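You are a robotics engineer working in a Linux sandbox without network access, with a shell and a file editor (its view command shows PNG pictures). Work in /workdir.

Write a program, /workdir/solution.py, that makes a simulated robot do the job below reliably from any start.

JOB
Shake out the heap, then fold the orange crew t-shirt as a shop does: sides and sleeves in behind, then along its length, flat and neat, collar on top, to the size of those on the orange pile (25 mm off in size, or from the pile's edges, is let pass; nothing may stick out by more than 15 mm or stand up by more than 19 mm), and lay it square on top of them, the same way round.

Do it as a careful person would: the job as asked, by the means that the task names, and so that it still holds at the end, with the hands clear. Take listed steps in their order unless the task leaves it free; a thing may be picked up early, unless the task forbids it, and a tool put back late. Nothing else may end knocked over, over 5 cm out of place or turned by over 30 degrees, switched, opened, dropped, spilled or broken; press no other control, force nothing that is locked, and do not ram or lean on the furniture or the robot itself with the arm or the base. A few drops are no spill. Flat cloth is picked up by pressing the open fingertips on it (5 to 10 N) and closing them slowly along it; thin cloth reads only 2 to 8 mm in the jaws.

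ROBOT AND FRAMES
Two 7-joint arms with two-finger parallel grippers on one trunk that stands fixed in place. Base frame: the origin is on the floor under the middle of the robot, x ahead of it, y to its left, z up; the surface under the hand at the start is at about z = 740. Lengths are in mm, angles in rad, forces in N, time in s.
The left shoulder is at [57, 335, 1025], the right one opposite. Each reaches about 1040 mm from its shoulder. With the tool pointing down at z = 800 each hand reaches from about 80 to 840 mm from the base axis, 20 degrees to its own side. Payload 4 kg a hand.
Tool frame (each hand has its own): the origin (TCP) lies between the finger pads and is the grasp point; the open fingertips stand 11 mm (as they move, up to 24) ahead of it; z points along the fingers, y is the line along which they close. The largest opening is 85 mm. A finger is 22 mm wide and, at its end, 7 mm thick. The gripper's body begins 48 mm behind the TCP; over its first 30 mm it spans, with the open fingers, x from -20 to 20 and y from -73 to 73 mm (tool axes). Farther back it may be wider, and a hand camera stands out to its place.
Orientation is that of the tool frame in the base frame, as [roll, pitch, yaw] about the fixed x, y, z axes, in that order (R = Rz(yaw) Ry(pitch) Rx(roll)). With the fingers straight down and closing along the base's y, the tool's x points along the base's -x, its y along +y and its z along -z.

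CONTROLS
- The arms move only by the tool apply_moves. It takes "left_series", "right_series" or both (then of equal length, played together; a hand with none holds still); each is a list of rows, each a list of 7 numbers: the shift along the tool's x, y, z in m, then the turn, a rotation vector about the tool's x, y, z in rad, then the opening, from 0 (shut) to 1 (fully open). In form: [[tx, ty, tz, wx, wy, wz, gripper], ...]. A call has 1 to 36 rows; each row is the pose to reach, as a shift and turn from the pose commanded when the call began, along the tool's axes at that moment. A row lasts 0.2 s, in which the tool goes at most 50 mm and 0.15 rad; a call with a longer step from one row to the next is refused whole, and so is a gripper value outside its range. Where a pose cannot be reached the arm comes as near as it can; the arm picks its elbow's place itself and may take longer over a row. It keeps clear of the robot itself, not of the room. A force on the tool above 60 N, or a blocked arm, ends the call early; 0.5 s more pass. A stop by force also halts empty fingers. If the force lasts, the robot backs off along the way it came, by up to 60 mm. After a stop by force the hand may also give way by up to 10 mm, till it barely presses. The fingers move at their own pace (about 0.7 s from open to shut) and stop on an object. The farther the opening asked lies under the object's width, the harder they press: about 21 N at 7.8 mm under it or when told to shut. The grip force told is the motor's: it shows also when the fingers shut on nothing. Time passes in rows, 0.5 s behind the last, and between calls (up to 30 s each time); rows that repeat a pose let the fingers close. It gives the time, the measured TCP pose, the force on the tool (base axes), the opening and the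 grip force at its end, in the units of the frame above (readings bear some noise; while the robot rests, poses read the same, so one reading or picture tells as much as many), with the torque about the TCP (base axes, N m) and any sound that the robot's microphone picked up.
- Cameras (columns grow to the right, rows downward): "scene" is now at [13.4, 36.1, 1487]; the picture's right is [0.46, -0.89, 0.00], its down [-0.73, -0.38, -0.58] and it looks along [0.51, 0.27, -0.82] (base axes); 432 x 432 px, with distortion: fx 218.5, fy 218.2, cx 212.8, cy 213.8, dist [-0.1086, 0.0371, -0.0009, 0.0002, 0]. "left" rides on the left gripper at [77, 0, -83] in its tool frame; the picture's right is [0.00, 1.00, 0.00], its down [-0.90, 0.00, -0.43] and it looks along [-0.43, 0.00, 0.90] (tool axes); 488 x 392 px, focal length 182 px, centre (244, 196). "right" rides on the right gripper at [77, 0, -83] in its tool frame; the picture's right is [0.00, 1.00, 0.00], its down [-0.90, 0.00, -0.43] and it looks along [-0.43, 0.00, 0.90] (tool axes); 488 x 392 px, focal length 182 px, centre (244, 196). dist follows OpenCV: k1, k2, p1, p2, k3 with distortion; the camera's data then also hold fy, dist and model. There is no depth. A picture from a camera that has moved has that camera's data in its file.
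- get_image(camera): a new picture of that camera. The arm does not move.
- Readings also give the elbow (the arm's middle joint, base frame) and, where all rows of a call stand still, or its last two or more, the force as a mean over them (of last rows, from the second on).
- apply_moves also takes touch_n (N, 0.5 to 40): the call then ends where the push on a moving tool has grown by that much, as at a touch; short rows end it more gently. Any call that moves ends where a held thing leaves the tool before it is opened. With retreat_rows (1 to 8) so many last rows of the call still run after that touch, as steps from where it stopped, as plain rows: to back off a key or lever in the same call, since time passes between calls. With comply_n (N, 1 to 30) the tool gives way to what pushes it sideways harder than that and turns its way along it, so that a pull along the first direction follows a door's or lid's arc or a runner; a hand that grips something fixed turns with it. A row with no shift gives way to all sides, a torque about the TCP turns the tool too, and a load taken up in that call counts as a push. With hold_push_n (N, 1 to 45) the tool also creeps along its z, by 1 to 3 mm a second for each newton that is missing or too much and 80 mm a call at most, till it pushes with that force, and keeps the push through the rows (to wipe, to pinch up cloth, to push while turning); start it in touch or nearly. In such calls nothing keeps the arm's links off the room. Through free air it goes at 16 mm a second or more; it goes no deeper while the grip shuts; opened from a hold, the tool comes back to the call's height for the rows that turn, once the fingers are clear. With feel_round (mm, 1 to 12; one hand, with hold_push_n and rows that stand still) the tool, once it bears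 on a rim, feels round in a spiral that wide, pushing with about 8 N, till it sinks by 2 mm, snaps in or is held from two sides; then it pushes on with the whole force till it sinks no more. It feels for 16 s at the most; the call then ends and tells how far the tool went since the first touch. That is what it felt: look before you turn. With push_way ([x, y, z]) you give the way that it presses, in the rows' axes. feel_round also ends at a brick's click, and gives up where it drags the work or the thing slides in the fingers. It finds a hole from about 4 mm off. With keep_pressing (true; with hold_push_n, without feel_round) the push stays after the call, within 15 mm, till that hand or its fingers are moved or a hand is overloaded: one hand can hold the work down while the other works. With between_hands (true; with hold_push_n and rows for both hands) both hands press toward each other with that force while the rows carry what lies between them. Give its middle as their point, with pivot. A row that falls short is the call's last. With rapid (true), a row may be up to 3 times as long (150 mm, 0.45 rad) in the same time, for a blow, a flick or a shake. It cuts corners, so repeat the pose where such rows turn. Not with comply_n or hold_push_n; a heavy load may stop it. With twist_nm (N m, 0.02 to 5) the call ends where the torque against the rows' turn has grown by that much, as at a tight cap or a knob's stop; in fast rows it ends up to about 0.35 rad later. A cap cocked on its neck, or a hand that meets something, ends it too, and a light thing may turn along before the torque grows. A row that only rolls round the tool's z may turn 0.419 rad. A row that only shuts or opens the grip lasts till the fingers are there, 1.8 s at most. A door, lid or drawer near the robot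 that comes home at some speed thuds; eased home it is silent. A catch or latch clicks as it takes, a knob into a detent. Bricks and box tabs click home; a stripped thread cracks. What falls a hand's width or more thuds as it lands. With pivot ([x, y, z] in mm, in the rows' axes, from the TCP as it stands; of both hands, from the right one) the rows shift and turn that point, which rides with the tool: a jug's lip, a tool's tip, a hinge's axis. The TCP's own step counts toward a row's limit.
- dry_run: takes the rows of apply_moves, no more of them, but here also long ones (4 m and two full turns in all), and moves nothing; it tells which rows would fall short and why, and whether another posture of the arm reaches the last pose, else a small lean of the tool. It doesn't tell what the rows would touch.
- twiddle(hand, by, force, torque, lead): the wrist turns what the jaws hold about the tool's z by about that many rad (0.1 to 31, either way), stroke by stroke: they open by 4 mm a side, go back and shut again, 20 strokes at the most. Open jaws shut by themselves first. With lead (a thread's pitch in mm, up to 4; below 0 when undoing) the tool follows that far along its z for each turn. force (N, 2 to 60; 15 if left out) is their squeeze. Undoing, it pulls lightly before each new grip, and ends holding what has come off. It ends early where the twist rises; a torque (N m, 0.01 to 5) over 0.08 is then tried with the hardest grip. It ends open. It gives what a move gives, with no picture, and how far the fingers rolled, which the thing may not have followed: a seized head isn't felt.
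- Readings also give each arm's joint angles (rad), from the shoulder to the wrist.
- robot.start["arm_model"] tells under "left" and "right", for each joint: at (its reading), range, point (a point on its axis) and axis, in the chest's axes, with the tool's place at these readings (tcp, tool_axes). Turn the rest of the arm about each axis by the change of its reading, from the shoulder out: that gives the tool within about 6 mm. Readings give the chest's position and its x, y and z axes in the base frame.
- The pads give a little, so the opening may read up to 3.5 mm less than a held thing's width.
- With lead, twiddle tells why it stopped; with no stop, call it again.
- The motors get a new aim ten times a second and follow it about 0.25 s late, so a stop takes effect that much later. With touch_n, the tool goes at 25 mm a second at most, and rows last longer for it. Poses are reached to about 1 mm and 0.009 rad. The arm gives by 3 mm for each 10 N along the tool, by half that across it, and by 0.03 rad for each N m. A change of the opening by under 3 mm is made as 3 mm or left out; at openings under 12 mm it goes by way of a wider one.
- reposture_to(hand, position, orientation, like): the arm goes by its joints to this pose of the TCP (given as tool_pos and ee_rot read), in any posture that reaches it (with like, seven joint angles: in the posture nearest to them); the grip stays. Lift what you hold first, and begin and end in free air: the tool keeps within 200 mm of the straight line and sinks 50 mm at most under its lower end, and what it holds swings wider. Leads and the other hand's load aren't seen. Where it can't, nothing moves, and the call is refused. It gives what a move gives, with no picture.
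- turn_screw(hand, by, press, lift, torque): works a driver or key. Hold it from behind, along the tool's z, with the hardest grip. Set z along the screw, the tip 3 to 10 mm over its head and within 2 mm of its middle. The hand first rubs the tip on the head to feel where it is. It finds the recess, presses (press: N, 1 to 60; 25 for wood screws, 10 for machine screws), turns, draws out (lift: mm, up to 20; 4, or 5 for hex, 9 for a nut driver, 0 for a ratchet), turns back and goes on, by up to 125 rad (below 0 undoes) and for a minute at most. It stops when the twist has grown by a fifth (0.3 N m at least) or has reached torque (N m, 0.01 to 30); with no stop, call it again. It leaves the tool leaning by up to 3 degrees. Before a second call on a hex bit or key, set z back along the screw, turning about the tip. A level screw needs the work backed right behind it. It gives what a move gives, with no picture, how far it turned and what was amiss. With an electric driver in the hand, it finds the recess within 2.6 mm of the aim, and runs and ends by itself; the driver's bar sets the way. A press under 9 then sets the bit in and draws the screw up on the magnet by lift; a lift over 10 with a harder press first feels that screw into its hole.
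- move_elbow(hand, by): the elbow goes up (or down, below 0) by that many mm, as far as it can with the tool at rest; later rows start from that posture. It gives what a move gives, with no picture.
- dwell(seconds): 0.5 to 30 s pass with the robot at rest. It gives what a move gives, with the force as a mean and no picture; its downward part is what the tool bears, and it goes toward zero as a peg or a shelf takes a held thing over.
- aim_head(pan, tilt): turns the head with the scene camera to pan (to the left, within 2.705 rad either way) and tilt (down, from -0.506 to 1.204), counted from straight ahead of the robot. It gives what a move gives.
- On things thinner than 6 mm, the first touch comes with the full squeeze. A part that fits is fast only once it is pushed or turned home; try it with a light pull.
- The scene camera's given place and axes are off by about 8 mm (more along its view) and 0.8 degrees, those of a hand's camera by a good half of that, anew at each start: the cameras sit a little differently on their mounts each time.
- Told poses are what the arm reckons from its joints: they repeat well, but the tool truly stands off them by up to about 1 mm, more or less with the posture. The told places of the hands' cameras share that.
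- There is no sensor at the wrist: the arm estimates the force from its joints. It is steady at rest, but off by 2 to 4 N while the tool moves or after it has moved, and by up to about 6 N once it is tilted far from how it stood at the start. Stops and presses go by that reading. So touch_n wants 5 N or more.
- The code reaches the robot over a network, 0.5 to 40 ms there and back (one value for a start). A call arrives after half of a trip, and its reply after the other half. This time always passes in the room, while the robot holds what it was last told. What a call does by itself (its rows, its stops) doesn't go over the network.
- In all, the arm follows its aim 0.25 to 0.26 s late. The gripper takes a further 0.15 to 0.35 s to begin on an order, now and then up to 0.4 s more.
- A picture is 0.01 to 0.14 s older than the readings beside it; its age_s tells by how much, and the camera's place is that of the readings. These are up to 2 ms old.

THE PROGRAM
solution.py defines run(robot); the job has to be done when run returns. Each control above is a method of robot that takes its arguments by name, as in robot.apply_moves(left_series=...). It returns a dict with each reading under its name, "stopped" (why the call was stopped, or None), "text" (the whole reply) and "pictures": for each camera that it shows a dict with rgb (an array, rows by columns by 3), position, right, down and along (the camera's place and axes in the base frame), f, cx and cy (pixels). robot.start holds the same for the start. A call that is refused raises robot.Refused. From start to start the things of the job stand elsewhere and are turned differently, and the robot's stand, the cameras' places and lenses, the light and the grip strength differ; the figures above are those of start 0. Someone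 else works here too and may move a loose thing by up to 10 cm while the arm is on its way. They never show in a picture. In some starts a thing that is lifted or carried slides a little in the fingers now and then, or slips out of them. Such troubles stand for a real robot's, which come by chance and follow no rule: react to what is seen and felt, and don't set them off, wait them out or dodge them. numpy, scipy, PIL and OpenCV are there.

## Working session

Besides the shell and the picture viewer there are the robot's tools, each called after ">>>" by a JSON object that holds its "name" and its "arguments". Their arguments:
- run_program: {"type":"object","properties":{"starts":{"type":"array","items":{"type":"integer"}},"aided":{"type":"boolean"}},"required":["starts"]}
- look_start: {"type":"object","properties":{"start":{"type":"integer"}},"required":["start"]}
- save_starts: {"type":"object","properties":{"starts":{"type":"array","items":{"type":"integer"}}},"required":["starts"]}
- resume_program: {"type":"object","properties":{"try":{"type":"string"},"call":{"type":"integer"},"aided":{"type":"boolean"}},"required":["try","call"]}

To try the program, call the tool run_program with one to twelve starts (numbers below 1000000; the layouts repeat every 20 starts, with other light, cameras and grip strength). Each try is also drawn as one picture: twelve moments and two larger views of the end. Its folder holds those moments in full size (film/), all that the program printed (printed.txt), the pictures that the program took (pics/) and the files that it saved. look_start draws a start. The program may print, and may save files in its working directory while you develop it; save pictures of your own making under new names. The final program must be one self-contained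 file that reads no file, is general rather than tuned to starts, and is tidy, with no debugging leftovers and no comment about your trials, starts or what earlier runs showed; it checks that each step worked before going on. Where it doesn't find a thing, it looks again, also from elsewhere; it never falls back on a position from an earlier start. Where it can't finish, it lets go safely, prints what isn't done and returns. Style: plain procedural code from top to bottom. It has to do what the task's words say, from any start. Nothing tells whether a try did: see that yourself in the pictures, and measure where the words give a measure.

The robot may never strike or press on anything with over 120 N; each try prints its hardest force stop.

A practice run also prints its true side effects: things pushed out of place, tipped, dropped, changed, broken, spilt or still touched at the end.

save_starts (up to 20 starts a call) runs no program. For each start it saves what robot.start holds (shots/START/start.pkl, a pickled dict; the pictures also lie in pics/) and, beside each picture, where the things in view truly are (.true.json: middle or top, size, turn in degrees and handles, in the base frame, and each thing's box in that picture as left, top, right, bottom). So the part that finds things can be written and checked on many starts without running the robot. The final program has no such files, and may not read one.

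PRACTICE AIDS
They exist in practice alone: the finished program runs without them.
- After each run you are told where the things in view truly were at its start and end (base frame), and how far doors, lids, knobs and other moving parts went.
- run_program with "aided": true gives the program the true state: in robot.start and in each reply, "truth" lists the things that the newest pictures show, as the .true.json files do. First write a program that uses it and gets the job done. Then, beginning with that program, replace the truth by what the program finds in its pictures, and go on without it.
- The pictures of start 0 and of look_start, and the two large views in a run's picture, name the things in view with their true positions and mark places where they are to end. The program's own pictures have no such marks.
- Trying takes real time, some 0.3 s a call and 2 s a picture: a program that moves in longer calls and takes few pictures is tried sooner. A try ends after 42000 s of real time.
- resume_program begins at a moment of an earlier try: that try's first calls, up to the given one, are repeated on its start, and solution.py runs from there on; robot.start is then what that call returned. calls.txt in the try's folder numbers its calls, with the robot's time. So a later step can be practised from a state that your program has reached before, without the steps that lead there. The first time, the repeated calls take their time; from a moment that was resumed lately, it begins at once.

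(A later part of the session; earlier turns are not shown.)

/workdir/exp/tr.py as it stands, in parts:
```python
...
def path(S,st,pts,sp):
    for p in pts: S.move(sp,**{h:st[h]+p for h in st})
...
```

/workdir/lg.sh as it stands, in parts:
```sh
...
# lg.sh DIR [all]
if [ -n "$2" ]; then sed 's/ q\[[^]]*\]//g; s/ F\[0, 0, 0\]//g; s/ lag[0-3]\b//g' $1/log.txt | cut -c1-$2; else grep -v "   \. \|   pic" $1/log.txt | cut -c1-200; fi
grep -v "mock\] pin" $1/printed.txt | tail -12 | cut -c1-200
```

View /workdir/view/c1.png

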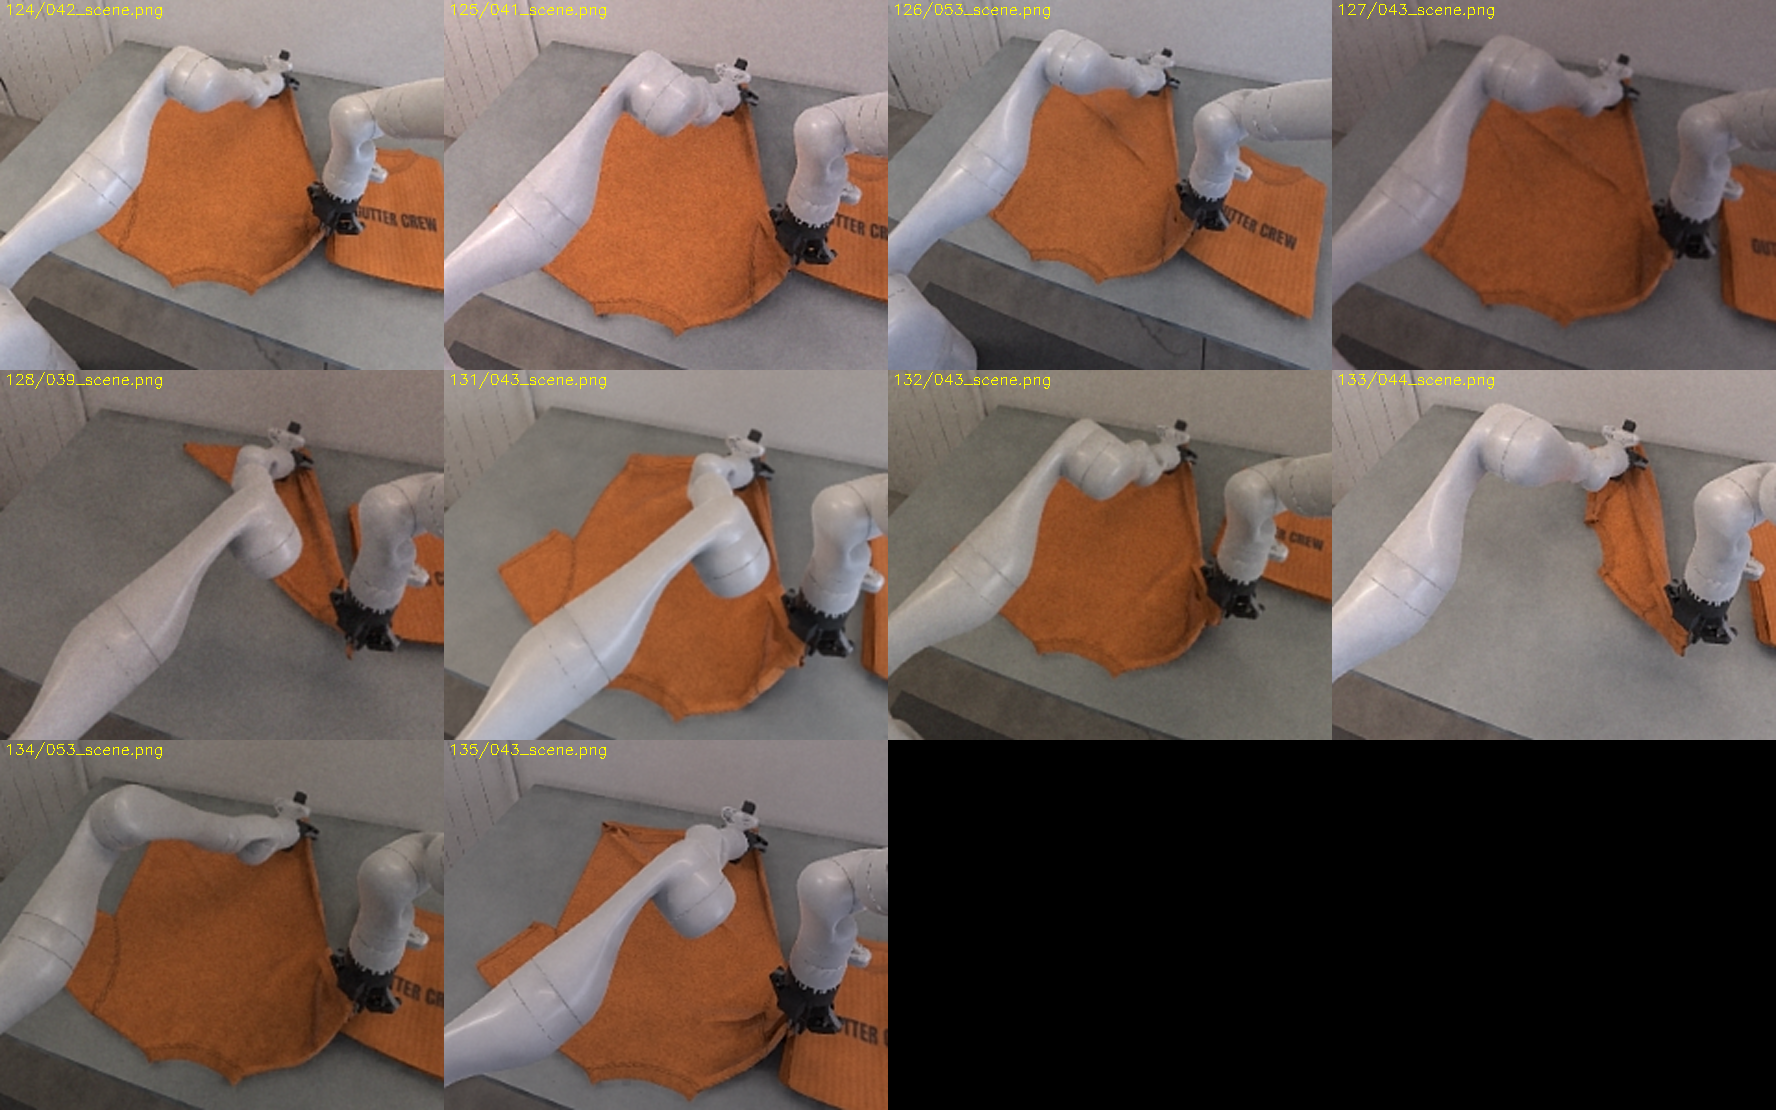

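View /workdir/view/c2.png

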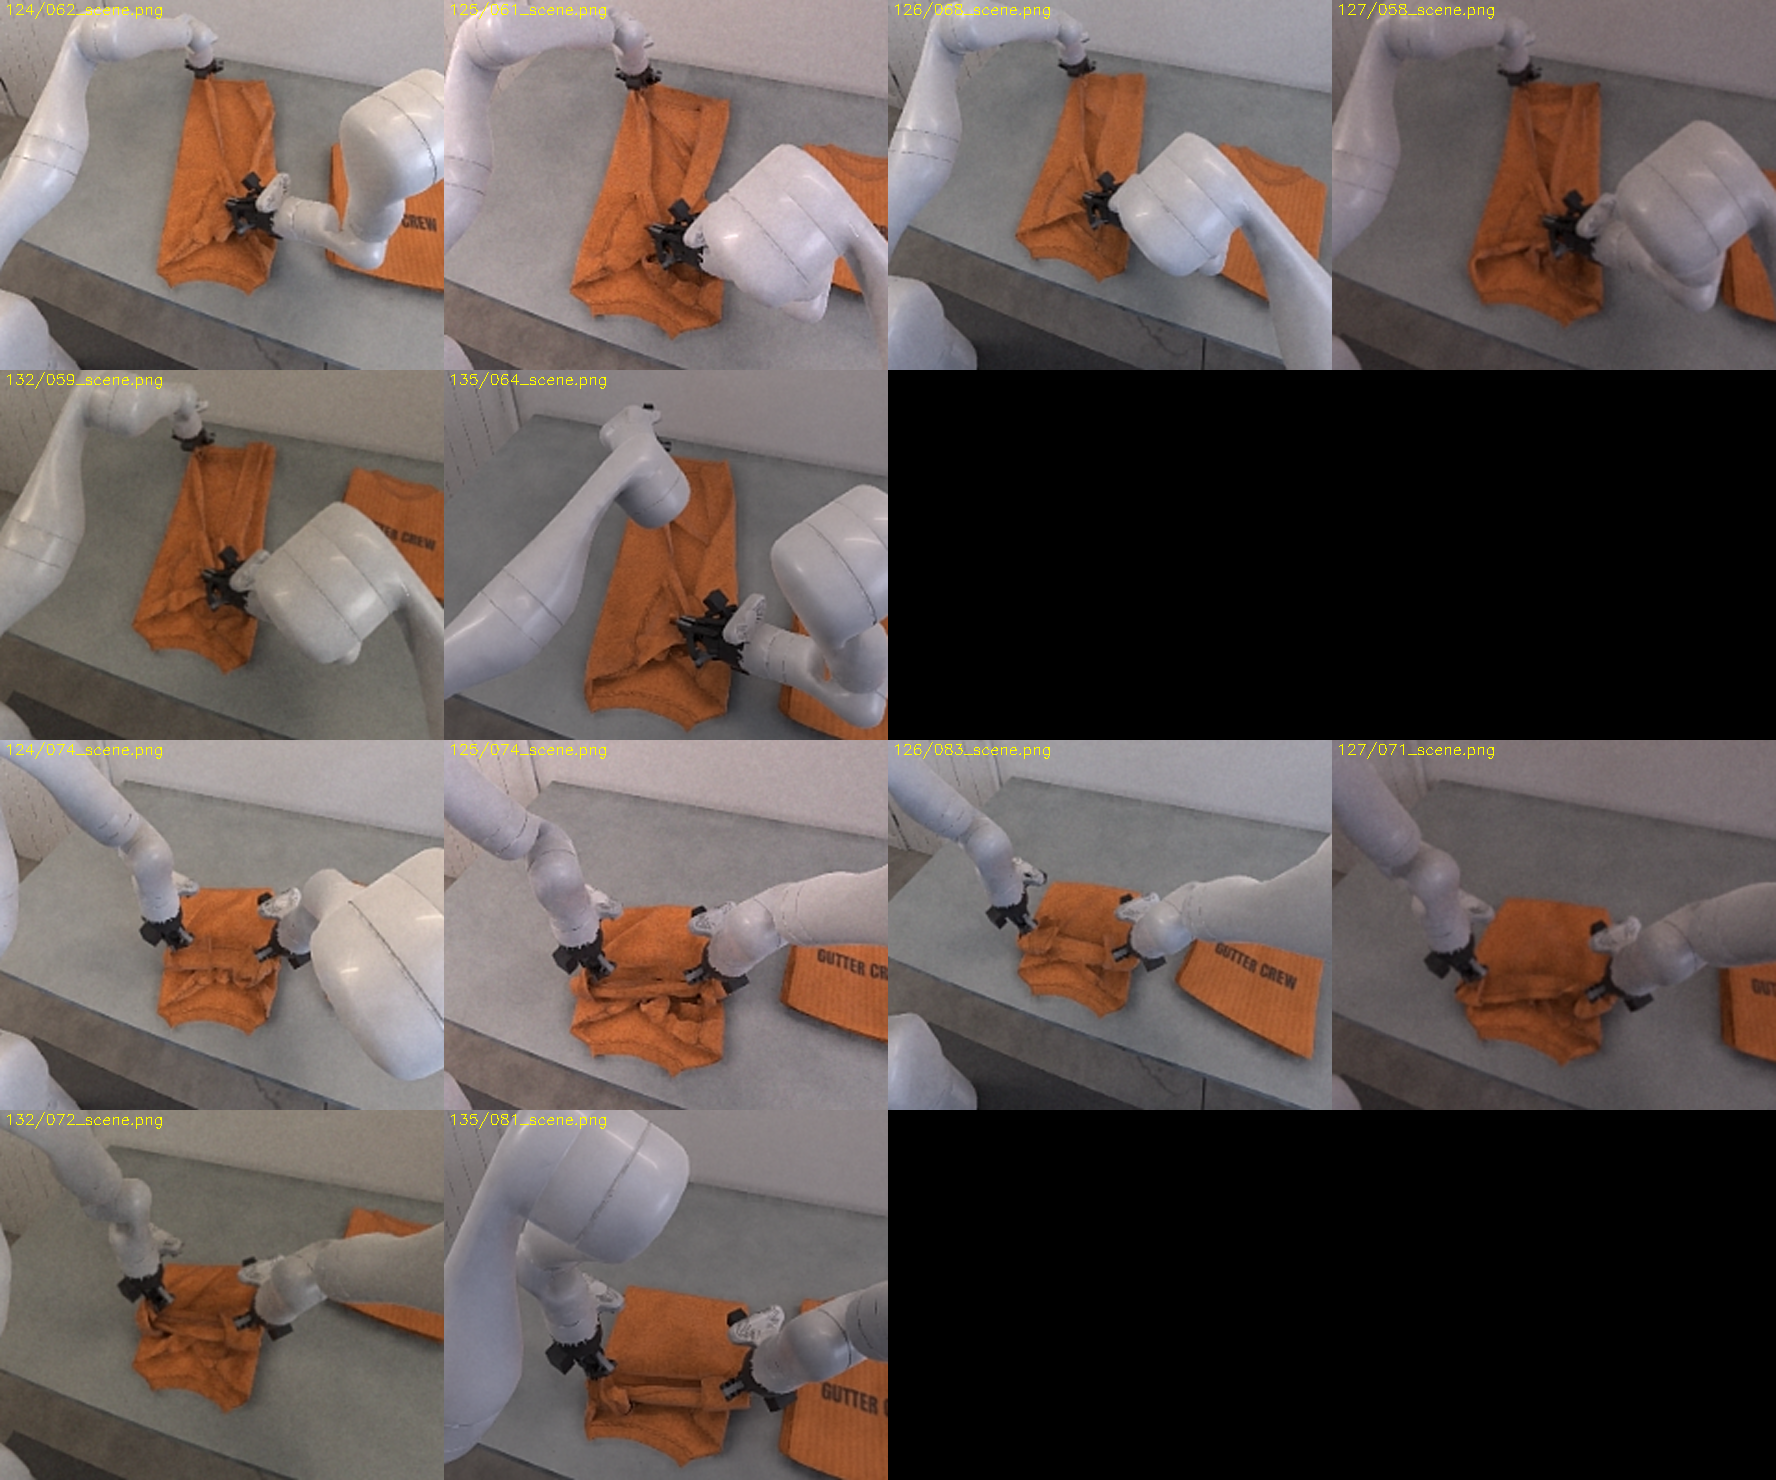

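```bash
cd /workdir && for k in 124 127 131; do echo "== $k"; grep "   \. \|repose" runs/011_start$k/log.txt | sed 's/ F\[[^]]*\]//g; s/ lag[0-3]\b//g; s/ w[0-9.]*//g; s/   \. / /' | awk '$1>40' | cut -c1-190 | head -48; done; python3 -c "
import sys; sys.path[:0]=['sim']; import kin; print(kin.A['left']['range'], kin.A['left']['point'].round(), kin.A['left']['tcp'])"
```

```text
== 124
41.5 raise_between<lay_from_far_ends 8 | l [522,685,1439] q[-0.2, -0.0, 0.4, 1.2, -0.0, 0.7, -0.9] | r [522,-31,1439] q[0.7, -0.1, 0.1, 1.2, 0.0, 0.8, -0.6] 
44.0 raise_between<lay_from_far_ends 9 | l [522,686,1439] q[-0.2, -0.0, 0.4, 1.2, -0.0, 0.7, -0.9] | r [522,-31,1439] q[0.6, -0.1, 0.1, 1.2, -0.0, 0.8, -0.6] 
46.3 lay_down<lay_from_far_ends 9 | l [347,806,1230] q[-0.6, 0.2, 0.6, 1.1, -0.2, 1.3, -0.2] | r [243,99,1232] q[1.0, 0.2, -0.2, 1.1, 0.0, 1.5, -1.3] 
49.9 lay_down<lay_from_far_ends 14 | l [839,514,789] q[0.4, 1.4, 1.0, 1.0, -0.3, 0.5, -1.1] | r [444,-62,825] q[0.6, 0.6, -0.0, 1.7, 0.0, 0.8, -1.2] 
50.6 spread_out<lay_down 1 | l [838,514,770] q[0.4, 1.4, 1.0, 1.0, -0.3, 0.5, -1.1] 
53.3 spread_out<lay_down 4 | l [840,516,866] q[0.4, 1.2, 1.0, 1.0, -0.2, 0.6, -1.0] 
57.0 look<shake_out 7 | l [358,381,1296] q[0.5, -0.2, 0.4, 1.3, 0.1, 1.7, 0.0] 
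59.7 press_and_shut<pinch 9 | l [472,406,769] q[0.1, 0.7, 0.4, 2.0, -0.5, 0.6, -1.0] 
65.7 press_and_shut<pinch 3 | l [472,406,793] q[0.1, 0.7, 0.4, 1.9, -0.4, 0.6, -1.0] 
70.2 swing_over<open_flap 20 | l [947,106,777] q[0.3, 1.3, 0.1, 1.0, 0.3, -0.2, -0.4] 
71.0 fold_right_side<fold_and_lay 1 | r [444,-62,841] q[0.6, 0.6, -0.0, 1.7, 0.0, 0.8, -1.2] 
73.7 swing_over<fold_right_side 11 | l [927,217,788] q[0.1, 1.2, -0.0, 1.2, 0.5, -0.3, -0.4] | r [421,25,863] q[0.7, 0.6, -0.2, 1.7, 0.2, 0.8, -0.9] 
74.5 release<fold_right_side 1 | l [927,217,778] q[0.1, 1.2, -0.0, 1.2, 0.5, -0.3, -0.3] 
76.6 let_go<release 4 | l [918,255,875] q[-0.1, 1.1, -0.2, 1.2, 0.6, -0.2, -0.4] 
79.0 fold_right_side<fold_and_lay 6 | l [480,661,1150] q[-0.9, 0.4, -0.4, 1.1, 0.2, 1.4, -0.1] 
81.5 swing_over<fold_right_side 6 | r [398,110,793] q[0.8, 0.8, -0.3, 1.7, 0.4, 0.6, -0.5] 
82.2 release<fold_right_side 1 | r [397,109,781] q[0.8, 0.8, -0.3, 1.7, 0.4, 0.5, -0.5] 
84.0 let_go<release 4 | r [388,146,880] q[0.8, 0.7, -0.4, 1.5, 0.4, 0.8, -0.5] 
85.9 look<fold_and_lay 4 | l [359,381,1296] q[-1.0, -0.2, -0.5, 1.3, -0.3, 1.8, 0.4] | r [372,36,1194] q[0.6, 0.1, -0.4, 1.4, 0.2, 1.3, -0.3] 
89.7 press_and_shut<pinch 9 | l [857,501,767] q[-0.3, 1.2, -0.3, 1.0, 0.6, 0.4, -0.4] | r [373,495,766] q[1.3, 1.3, 0.3, 1.1, 0.6, -0.2, -0.8] 
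94.0 press_and_shut<pinch 3 | l [856,501,793] q[-0.3, 1.1, -0.3, 1.0, 0.5, 0.4, -0.3] | r [373,493,790] q[1.3, 1.2, 0.2, 1.1, 0.6, -0.2, -0.8] 
97.5 swing_over<fold_left_side 11 | l [887,367,791] q[-0.1, 1.2, -0.2, 0.9, 0.6, 0.5, -0.6] | r [452,136,790] q[0.9, 0.9, 0.3, 2.1, 0.7, -1.0, -0.3] 
98.4 release<fold_left_side 1 | l [887,367,782] q[-0.1, 1.2, -0.2, 0.9, 0.6, 0.5, -0.6] | r [452,137,779] q[0.9, 1.0, 0.3, 2.1, 0.7, -1.0, -0.3] 
100.9 let_go<release 4 | l [895,330,882] q[-0.0, 1.1, -0.3, 0.8, 0.6, 0.7, -0.5] | r [461,100,878] q[0.8, 0.7, 0.4, 2.1, 0.9, -0.9, -0.5] 
105.6 look<fold_and_lay 7 | l [358,381,1295] q[-0.7, -0.2, -0.3, 1.3, -0.2, 1.7, 0.4] | r [372,37,1193] q[2.0, 0.2, 1.4, 1.4, 2.9, -1.3, -3.1] 
105.6 repose right [2.01,0.23,1.43,1.40,2.87,-1.29,-3.06] [372,37,1193]
110.4 press_and_shut<pinch 9 | l [868,391,769] q[-0.2, 1.2, -0.2, 1.0, 0.4, 0.4, -0.2] | r [914,175,766] q[0.6, 1.6, 1.0, 0.2, 1.8, -0.3, -2.8] 
113.1 press_and_shut<pinch 3 | l [867,390,795] q[-0.2, 1.1, -0.2, 1.0, 0.4, 0.5, -0.2] | r [913,172,790] q[0.7, 1.6, 0.9, 0.3, 1.8, -0.3, -2.7] 
116.8 swing_over<fold_length 11 | l [408,268,806] q[-0.1, 0.5, -0.3, 2.2, 0.4, 0.4, -0.4] | r [458,56,807] q[1.2, 0.8, 0.8, 1.9, 1.8, -0.6, -1.9] 
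117.6 release<fold_length 1 | l [408,268,790] q[-0.0, 0.5, -0.3, 2.2, 0.5, 0.3, -0.4] | r [457,56,790] q[1.2, 0.8, 0.7, 1.9, 1.7, -0.5, -1.8] 
119.3 let_go<release 4 | l [370,259,888] q[-0.2, 0.2, -0.5, 2.2, 0.2, 0.6, -0.2] | r [420,47,890] q[1.5, 0.6, 1.0, 2.0, 2.0, -0.7, -2.1] 
121.4 look<fold_and_lay 5 | l [358,381,1295] q[-0.6, -0.2, -0.2, 1.3, -0.2, 1.7, 0.3] | r [372,36,1193] q[2.0, 0.4, 1.7, 1.4, 2.6, -1.4, -2.9] 
133.1 repose right [1.03,0.10,0.13,1.36,0.08,1.26,-0.21] [372,37,1192]
135.9 press_and_shut<pinch 8 | l [582,307,769] q[-0.3, 0.9, -0.3, 1.5, 0.1, 0.8, 1.2] | r [632,82,770] q[0.3, 1.2, -0.5, 0.8, 0.1, 1.1, 1.2] 
138.0 press_and_shut<pinch 3 | l [582,308,796] q[-0.3, 0.8, -0.4, 1.5, 0.1, 0.9, 1.2] | r [632,80,797] q[0.3, 1.2, -0.5, 0.8, 0.1, 1.2, 1.1] 
142.6 lift_onto_pile<fold_and_lay 19 | l [751,-73,1151] q[0.3, 0.6, -0.3, 1.3, 0.2, 0.2, 0.7] | r [764,-310,1158] q[-0.2, 0.5, -0.3, 1.1, 0.0, 0.8, 1.4] 
146.0 lift_onto_pile<fold_and_lay 14 | l [410,-103,828] q[0.7, 0.8, -0.3, 1.5, 0.2, 0.7, 0.4] | r [420,-329,826] q[-0.4, 0.5, -0.3, 2.1, 0.0, 0.6, 1.5] 
148.0 let_go<lift_onto_pile 4 | l [387,-104,928] q[0.7, 0.6, -0.3, 1.5, 0.1, 1.0, 0.4] | r [398,-331,926] q[-0.5, 0.3, -0.4, 2.0, -0.1, 0.9, 1.6] 
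151.1 finale<fold_and_lay 6 | l [519,194,887] q[-0.8, 0.8, -1.0, 1.9, -0.2, 0.5, 1.5] | r [421,-207,1093] q[-0.3, -0.1, -0.7, 1.9, 0.1, 1.0, -0.4] 
== 127
40.4 lay_down<lay_from_far_ends 9 | l [347,806,1258] q[-0.5, 0.2, 0.7, 1.2, -0.2, 1.2, -0.2] | r [243,98,1258] q[0.9, 0.1, -0.3, 1.2, 0.1, 1.5, -1.4] 
43.9 lay_down<lay_from_far_ends 14 | l [840,517,787] q[0.4, 1.4, 1.1, 1.1, -0.3, 0.5, -1.1] | r [446,-63,826] q[0.5, 0.6, -0.1, 1.7, 0.1, 0.8, -1.3] 
44.7 spread_out<lay_down 1 | l [840,518,770] lag5 q[0.4, 1.4, 1.1, 1.0, -0.3, 0.5, -1.1] 
47.5 spread_out<lay_down 4 | l [840,517,865] q[0.4, 1.3, 1.1, 1.1, -0.3, 0.6, -1.0] 
51.3 look<shake_out 7 | l [358,380,1294] q[0.5, -0.2, 0.4, 1.3, 0.1, 1.7, 0.0] 
54.0 press_and_shut<pinch 9 | l [483,423,770] q[0.1, 0.7, 0.4, 1.9, -0.5, 0.6, -0.9] 
60.7 press_and_shut<pinch 4 | l [484,423,795] q[0.1, 0.7, 0.4, 1.9, -0.4, 0.7, -1.0] 
65.2 swing_over<open_flap 19 | l [920,107,779] q[0.3, 1.2, 0.1, 1.1, 0.2, -0.2, -0.3] 
66.0 fold_right_side<fold_and_lay 1 | r [447,-63,842] lag4 q[0.5, 0.6, -0.1, 1.7, 0.1, 0.8, -1.3] 
68.8 swing_over<fold_right_side 11 | l [906,213,787] q[0.0, 1.2, -0.1, 1.2, 0.4, -0.3, -0.2] | r [397,170,794] lag8 q[1.4, 0.8, 0.5, 2.0, 0.7, -0.3, -1.0] 
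69.5 spread_out<release 1 | l [906,214,772] q[0.0, 1.2, -0.1, 1.2, 0.4, -0.3, -0.2] | r [397,172,779] q[1.4, 0.9, 0.5, 2.0, 0.7, -0.4, -1.0] 
71.9 spread_out<release 4 | l [907,215,867] lag5 q[-0.0, 1.0, -0.2, 1.2, 0.4, -0.1, -0.2] | r [393,171,873] lag4 q[1.2, 0.6, 0.2, 1.9, 0.9, -0.1, -1.0] 
75.1 look<fold_and_lay 7 | l [358,380,1294] q[-0.6, -0.2, -0.2, 1.3, -0.2, 1.7, 0.3] | r [371,36,1190] q[0.5, 0.1, -0.5, 1.4, 0.2, 1.3, -0.3] 
78.3 press_and_shut<pinch 9 | l [854,468,769] lag5 q[-0.2, 1.1, -0.1, 1.0, 0.2, 0.5, -0.1] | r [408,513,762] lag10 q[1.3, 1.4, 0.4, 1.0, 0.5, -0.3, -0.9] 
79.2 press_and_shut<pinch 2 | l [854,468,769] lag5 q[-0.2, 1.1, -0.1, 1.0, 0.2, 0.5, -0.1] | r [418,511,762] q[1.3, 1.4, 0.4, 1.0, 0.6, -0.3, -0.9] 
81.1 press_and_shut<pinch 4 | l [852,468,790] lag4 q[-0.2, 1.1, -0.1, 1.0, 0.2, 0.5, -0.1] | r [418,509,785] q[1.3, 1.3, 0.3, 1.0, 0.6, -0.2, -0.9] 
83.8 swing_over<fold_left_side 11 | l [860,394,792] lag4 q[-0.1, 1.1, -0.1, 1.0, 0.2, 0.5, -0.3] | r [452,172,788] q[1.1, 1.0, 0.5, 2.1, 0.6, -1.1, -0.4] 
84.5 spread_out<release 1 | l [861,393,779] lag4 q[-0.1, 1.1, -0.1, 1.0, 0.2, 0.5, -0.3] | r [452,173,774] q[1.1, 1.1, 0.5, 2.0, 0.5, -1.2, -0.4] 
86.7 spread_out<release 4 | l [860,394,874] lag4 q[-0.1, 1.0, -0.1, 1.0, 0.2, 0.7, -0.2] | r [452,173,871] q[1.1, 0.8, 0.5, 2.1, 0.7, -1.0, -0.5] 
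91.5 look<fold_and_lay 7 | l [359,380,1294] q[-0.4, -0.2, -0.1, 1.3, -0.1, 1.7, 0.3] | r [374,37,1194] q[2.0, 0.2, 1.4, 1.4, 2.9, -1.3, -3.1] 
102.9 repose right [0.98,0.10,0.07,1.37,0.08,1.26,-0.23] [372,36,1193]
107.1 press_and_shut<pinch 9 | l [862,431,772] lag6 q[-0.2, 1.1, -0.1, 1.0, 0.1, 0.5, -0.1] | r [910,170,764] q[0.5, 1.6, 0.0, 0.3, -0.1, 0.2, 0.1] 
109.6 press_and_shut<pinch 4 | l [858,431,792] lag4 q[-0.2, 1.1, -0.1, 1.0, 0.1, 0.5, -0.1] | r [908,169,788] q[0.5, 1.5, 0.0, 0.4, -0.1, 0.2, 0.1] 
113.5 swing_over<fold_length 12 | l [373,320,804] q[-0.1, 0.4, -0.2, 2.4, 0.2, 0.3, 0.0] | r [425,59,807] q[0.8, 0.6, -0.0, 2.0, 0.0, 0.1, -0.0] 
114.2 spread_out<release 1 | l [373,320,782] q[-0.1, 0.5, -0.1, 2.4, 0.2, 0.2, 0.0] | r [425,60,786] q[0.8, 0.7, -0.0, 2.0, 0.0, 0.1, -0.0] 
117.1 spread_out<release 4 | l [374,320,881] q[-0.3, 0.2, -0.3, 2.3, 0.1, 0.6, 0.1] | r [425,60,882] q[0.8, 0.5, 0.0, 1.9, -0.0, 0.4, 0.0] 
119.1 look<fold_and_lay 5 | l [358,380,1294] q[-0.5, -0.2, -0.1, 1.3, -0.1, 1.7, 0.3] | r [372,36,1193] q[0.9, 0.1, 0.0, 1.4, 0.1, 1.3, -0.2] 
122.0 press_and_shut<pinch 8 | l [592,320,765] q[-0.3, 0.9, -0.3, 1.4, 0.0, 0.9, 1.4] | r [618,89,766] q[0.4, 1.2, -0.4, 0.8, 0.1, 1.1, 1.0] 
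124.9 press_and_shut<pinch 4 | l [593,320,792] q[-0.3, 0.9, -0.3, 1.4, 0.0, 0.9, 1.4] | r [618,88,793] q[0.4, 1.2, -0.4, 0.8, 0.1, 1.2, 1.0] 
129.9 lift_onto_pile<fold_and_lay 21 | l [756,-163,1139] lag5 q[0.5, 0.7, -0.2, 1.3, -0.1, -0.2, 0.8] | r [769,-399,1158] q[-0.3, 0.5, -0.2, 1.1, -0.0, 0.9, 1.6] 
133.5 lift_onto_pile<fold_and_lay 15 | l [406,-189,825] lag4 q[0.9, 0.8, -0.0, 1.4, -0.1, 0.8, 0.5] | r [416,-420,830] q[-0.5, 0.5, -0.2, 2.0, -0.0, 0.7, 1.8] 
135.6 let_go<lift_onto_pile 4 | l [383,-190,924] lag4 q[1.0, 0.7, -0.0, 1.3, -0.1, 1.0, 0.4] | r [394,-421,929] q[-0.6, 0.3, -0.3, 2.0, -0.1, 1.0, 1.9] 
138.3 finale<fold_and_lay 6 | l [507,104,885] q[-0.5, 0.8, -0.8, 2.0, -0.5, 0.3, 1.7] | r [410,-298,1095] q[-0.6, -0.2, -0.6, 1.9, -0.2, 1.0, 0.1] 
== 131
40.6 raise_between<lay_from_far_ends 11 | l [522,685,1439] q[-1.3, 0.0, -0.6, 1.2, -0.0, 0.7, 0.7] | r [522,-31,1440] q[0.7, -0.0, 0.1, 1.2, 0.0, 0.8, -0.6] 
43.0 lay_down<lay_from_far_ends 9 | l [348,807,1226] q[-1.4, 0.3, -0.5, 1.1, 0.2, 1.3, 1.1] | r [243,99,1228] q[1.0, 0.2, -0.2, 1.2, 0.0, 1.5, -1.4] 
46.4 lay_down<lay_from_far_ends 13 | l [834,547,786] lag6 q[-0.9, 1.6, -1.2, 0.9, 0.3, 0.7, 1.4] | r [443,-63,826] q[0.6, 0.6, -0.0, 1.7, 0.0, 0.8, -1.2] 
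47.1 spread_out<lay_down 1 | l [835,545,770] lag5 q[-0.9, 1.6, -1.2, 0.8, 0.3, 0.7, 1.4] 
49.1 spread_out<lay_down 4 | l [834,545,865] lag4 q[-0.9, 1.5, -1.2, 0.9, 0.2, 0.7, 1.3] 
53.1 look<shake_out 7 | l [358,380,1293] q[-1.4, -0.3, -0.6, 1.3, -0.4, 1.8, 0.6] 
56.1 press_and_shut<pinch 9 | l [507,435,768] lag5 q[-2.8, -1.1, -2.0, 1.8, -1.1, 1.1, -0.4] 
63.2 press_and_shut<pinch 4 | l [507,434,794] lag4 q[-2.7, -1.0, -1.9, 1.8, -1.1, 1.2, -0.4] 
68.2 swing_over<open_flap 19 | l [920,91,775] lag5 q[-2.5, -1.4, -2.2, 1.1, -2.4, 0.5, 1.6] 
68.9 fold_right_side<fold_and_lay 1 | r [445,-64,842] q[0.6, 0.6, -0.0, 1.7, 0.0, 0.8, -1.2] 
72.4 swing_over<fold_right_side 11 | l [914,186,785] lag4 q[-2.8, -1.3, -2.5, 1.2, -2.4, 0.6, 2.0] | r [429,67,898] q[0.7, 0.6, -0.2, 1.5, 0.2, 0.9, -0.9] 
73.1 release<fold_right_side 1 | l [915,186,774] lag4 q[-2.8, -1.3, -2.5, 1.2, -2.5, 0.6, 2.0] 
76.1 let_go<release 4 | l [912,226,873] lag6 q[-2.8, -1.1, -2.5, 1.3, -2.2, 0.6, 1.8] 
80.1 fold_right_side<fold_and_lay 6 | l [513,628,1130] lag50 q[-3.1, -0.7, -1.6, 1.2, -0.9, 1.6, 0.6] 
80.8 fold_right_side<fold_and_lay 3 | l [513,630,1131] lag49 q[-3.1, -0.7, -1.6, 1.2, -0.9, 1.6, 0.6] 
82.3 let_go<free_hands 4 | l [514,629,1137] lag94 q[-3.1, -0.7, -1.6, 1.2, -0.9, 1.6, 0.6] 
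83.1 let_go<free_hands 3 | l [515,628,1142] lag89 q[-3.1, -0.7, -1.6, 1.2, -0.9, 1.6, 0.6] 
83.8 free_hands<run 13 | l [514,626,1153] lag75 q[-3.1, -0.7, -1.6, 1.2, -0.9, 1.6, 0.6] | r [426,68,898] lag289 q[0.7, 0.6, -0.2, 1.5, 0.2, 0.9, -0.9] 
84.5 free_hands<run 7 | l [515,626,1152] lag73 q[-3.1, -0.7, -1.6, 1.1, -0.9, 1.6, 0.6] | r [458,103,893] lag241 q[0.8, 0.7, -0.2, 1.4, 0.3, 0.8, -0.8] 
86.2 let_go<free_hands 4 | l [516,625,1156] lag95 q[-3.1, -0.7, -1.6, 1.1, -0.9, 1.7, 0.6] | r [458,103,945] lag48 q[0.7, 0.6, -0.2, 1.4, 0.2, 1.0, -0.8] 
87.0 let_go<free_hands 3 | l [516,625,1160] lag92 q[-3.1, -0.7, -1.6, 1.1, -0.9, 1.7, 0.6] | r [459,102,969] lag24 q[0.7, 0.6, -0.2, 1.3, 0.2, 1.0, -0.8] 
88.1 let_go<free_hands 4 | l [516,624,1163] lag96 q[-3.1, -0.7, -1.6, 1.1, -0.9, 1.7, 0.6] | r [458,103,1021] lag49 q[0.7, 0.6, -0.2, 1.2, 0.2, 1.2, -0.8] 
88.8 let_go<free_hands 3 | l [517,623,1168] lag92 q[-3.1, -0.7, -1.6, 1.1, -0.9, 1.7, 0.6] | r [458,102,1046] lag23 q[0.7, 0.5, -0.2, 1.2, 0.2, 1.3, -0.8] 
89.9 let_go<free_hands 4 | l [517,622,1172] lag96 q[-3.1, -0.7, -1.6, 1.1, -0.9, 1.7, 0.6] | r [458,103,1097] lag49 q[0.8, 0.5, -0.2, 1.0, 0.2, 1.4, -0.7] 
90.6 let_go<free_hands 3 | l [518,622,1175] lag93 q[-3.1, -0.7, -1.6, 1.1, -0.9, 1.7, 0.6] | r [458,102,1122] lag24 q[0.8, 0.5, -0.2, 0.9, 0.2, 1.5, -0.7] 
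91.8 let_go<free_hands 4 | l [518,620,1180] lag95 q[-3.1, -0.6, -1.6, 1.1, -0.9, 1.7, 0.6] | r [458,102,1173] lag49 q[0.8, 0.6, -0.2, 0.7, 0.2, 1.7, -0.7] 
92.5 let_go<free_hands 3 | l [519,620,1184] lag91 q[-3.1, -0.6, -1.6, 1.1, -0.9, 1.7, 0.6] | r [458,103,1198] lag23 q[0.8, 0.6, -0.2, 0.5, 0.2, 1.8, -0.7] 
94.5 let_go<free_hands 4 | l [520,619,1188] lag95 q[-3.1, -0.6, -1.6, 1.0, -0.9, 1.7, 0.6] | r [457,102,1237] lag61 q[0.9, 0.7, 0.1, 0.2, 0.0, 2.0, -0.6] 
95.2 let_go<free_hands 3 | l [521,619,1192] lag92 q[-3.1, -0.6, -1.6, 1.0, -0.9, 1.7, 0.6] | r [458,102,1239] lag59 q[0.9, 0.7, 0.1, 0.1, 0.0, 2.1, -0.6] 
96.3 let_go<free_hands 4 | l [521,618,1196] lag96 q[-3.1, -0.6, -1.6, 1.0, -0.9, 1.7, 0.6] | r [456,100,1242] lag97 q[0.9, 0.7, 0.1, 0.2, 0.0, 2.0, -0.6] 
97.0 let_go<free_hands 3 | l [521,617,1201] lag91 q[-3.1, -0.6, -1.6, 1.0, -0.9, 1.7, 0.6] | r [456,100,1244] lag95 q[0.9, 0.7, 0.1, 0.1, 0.0, 2.1, -0.6] 
98.1 let_go<free_hands 4 | l [523,616,1206] lag95 q[-3.1, -0.6, -1.6, 1.0, -0.9, 1.7, 0.5] | r [455,99,1247] lag97 q[0.9, 0.7, 0.1, 0.1, 0.0, 2.1, -0.6] 
99.0 let_go<free_hands 3 | l [522,614,1216] lag85 q[-3.1, -0.6, -1.5, 1.0, -0.9, 1.8, 0.6] | r [455,98,1249] lag95 q[0.9, 0.7, 0.1, 0.2, 0.0, 2.0, -0.6] 
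100.1 let_go<free_hands 4 | l [523,612,1222] lag94 q[-3.1, -0.6, -1.6, 1.0, -0.9, 1.7, 0.5] | r [454,98,1252] lag98 q[0.9, 0.7, 0.1, 0.1, 0.0, 2.1, -0.6] 
100.8 let_go<free_hands 3 | l [523,611,1225] lag91 q[-3.1, -0.6, -1.6, 1.0, -0.9, 1.7, 0.5] | r [454,97,1254] lag95 q[0.9, 0.7, 0.1, 0.1, 0.0, 2.1, -0.6] 
101.9 let_go<free_hands 4 | l [524,610,1231] lag94 q[-3.1, -0.6, -1.6, 0.9, -0.9, 1.7, 0.5] | r [453,96,1257] lag97 q[0.9, 0.7, 0.1, 0.1, 0.0, 2.1, -0.6] 
102.6 let_go<free_hands 3 | l [524,609,1234] lag91 q[-3.1, -0.6, -1.6, 0.9, -0.9, 1.7, 0.5] | r [452,96,1259] lag95 q[0.9, 0.7, 0.1, 0.1, 0.0, 2.1, -0.6] 
103.8 let_go<free_hands 4 | l [526,608,1239] lag95 q[-3.1, -0.6, -1.6, 0.9, -0.9, 1.7, 0.5] | r [452,95,1262] lag97 q[0.9, 0.7, 0.1, 0.2, 0.0, 2.0, -0.6] 
104.5 let_go<free_hands 3 | l [526,607,1243] lag91 q[-3.1, -0.6, -1.6, 0.9, -0.9, 1.8, 0.5] | r [452,95,1264] lag96 q[0.9, 0.7, 0.1, 0.1, 0.0, 2.1, -0.6] 
105.6 let_go<free_hands 4 | l [528,605,1248] lag94 q[-3.1, -0.6, -1.6, 0.9, -0.9, 1.8, 0.5] | r [451,94,1266] lag97 q[0.9, 0.7, 0.1, 0.2, 0.0, 2.1, -0.6] 
106.3 let_go<free_hands 3 | l [528,604,1252] lag91 q[-3.1, -0.6, -1.6, 0.9, -0.9, 1.8, 0.5] | r [450,93,1268] lag95 q[0.9, 0.7, 0.1, 0.2, 0.0, 2.0, -0.6] 
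[[-3.05433  3.05433]
 [-2.19911  2.19911]
 [-3.05433  3.05433]
 [ 0.03491  2.53073]
 [-3.05433  3.05433]
 [-2.04204  2.04204]
 [-3.05433  3.05433]] [[  60.  330. -128.]
 [  57.  335.    0.]
 [  52.  339.  210.]
 [  54.  333.  421.]
 [ 227.  432.  360.]
 [ 313.  485.  328.]
 [ 313.  485.  161.]] [313.5 484.5  19. ]
```

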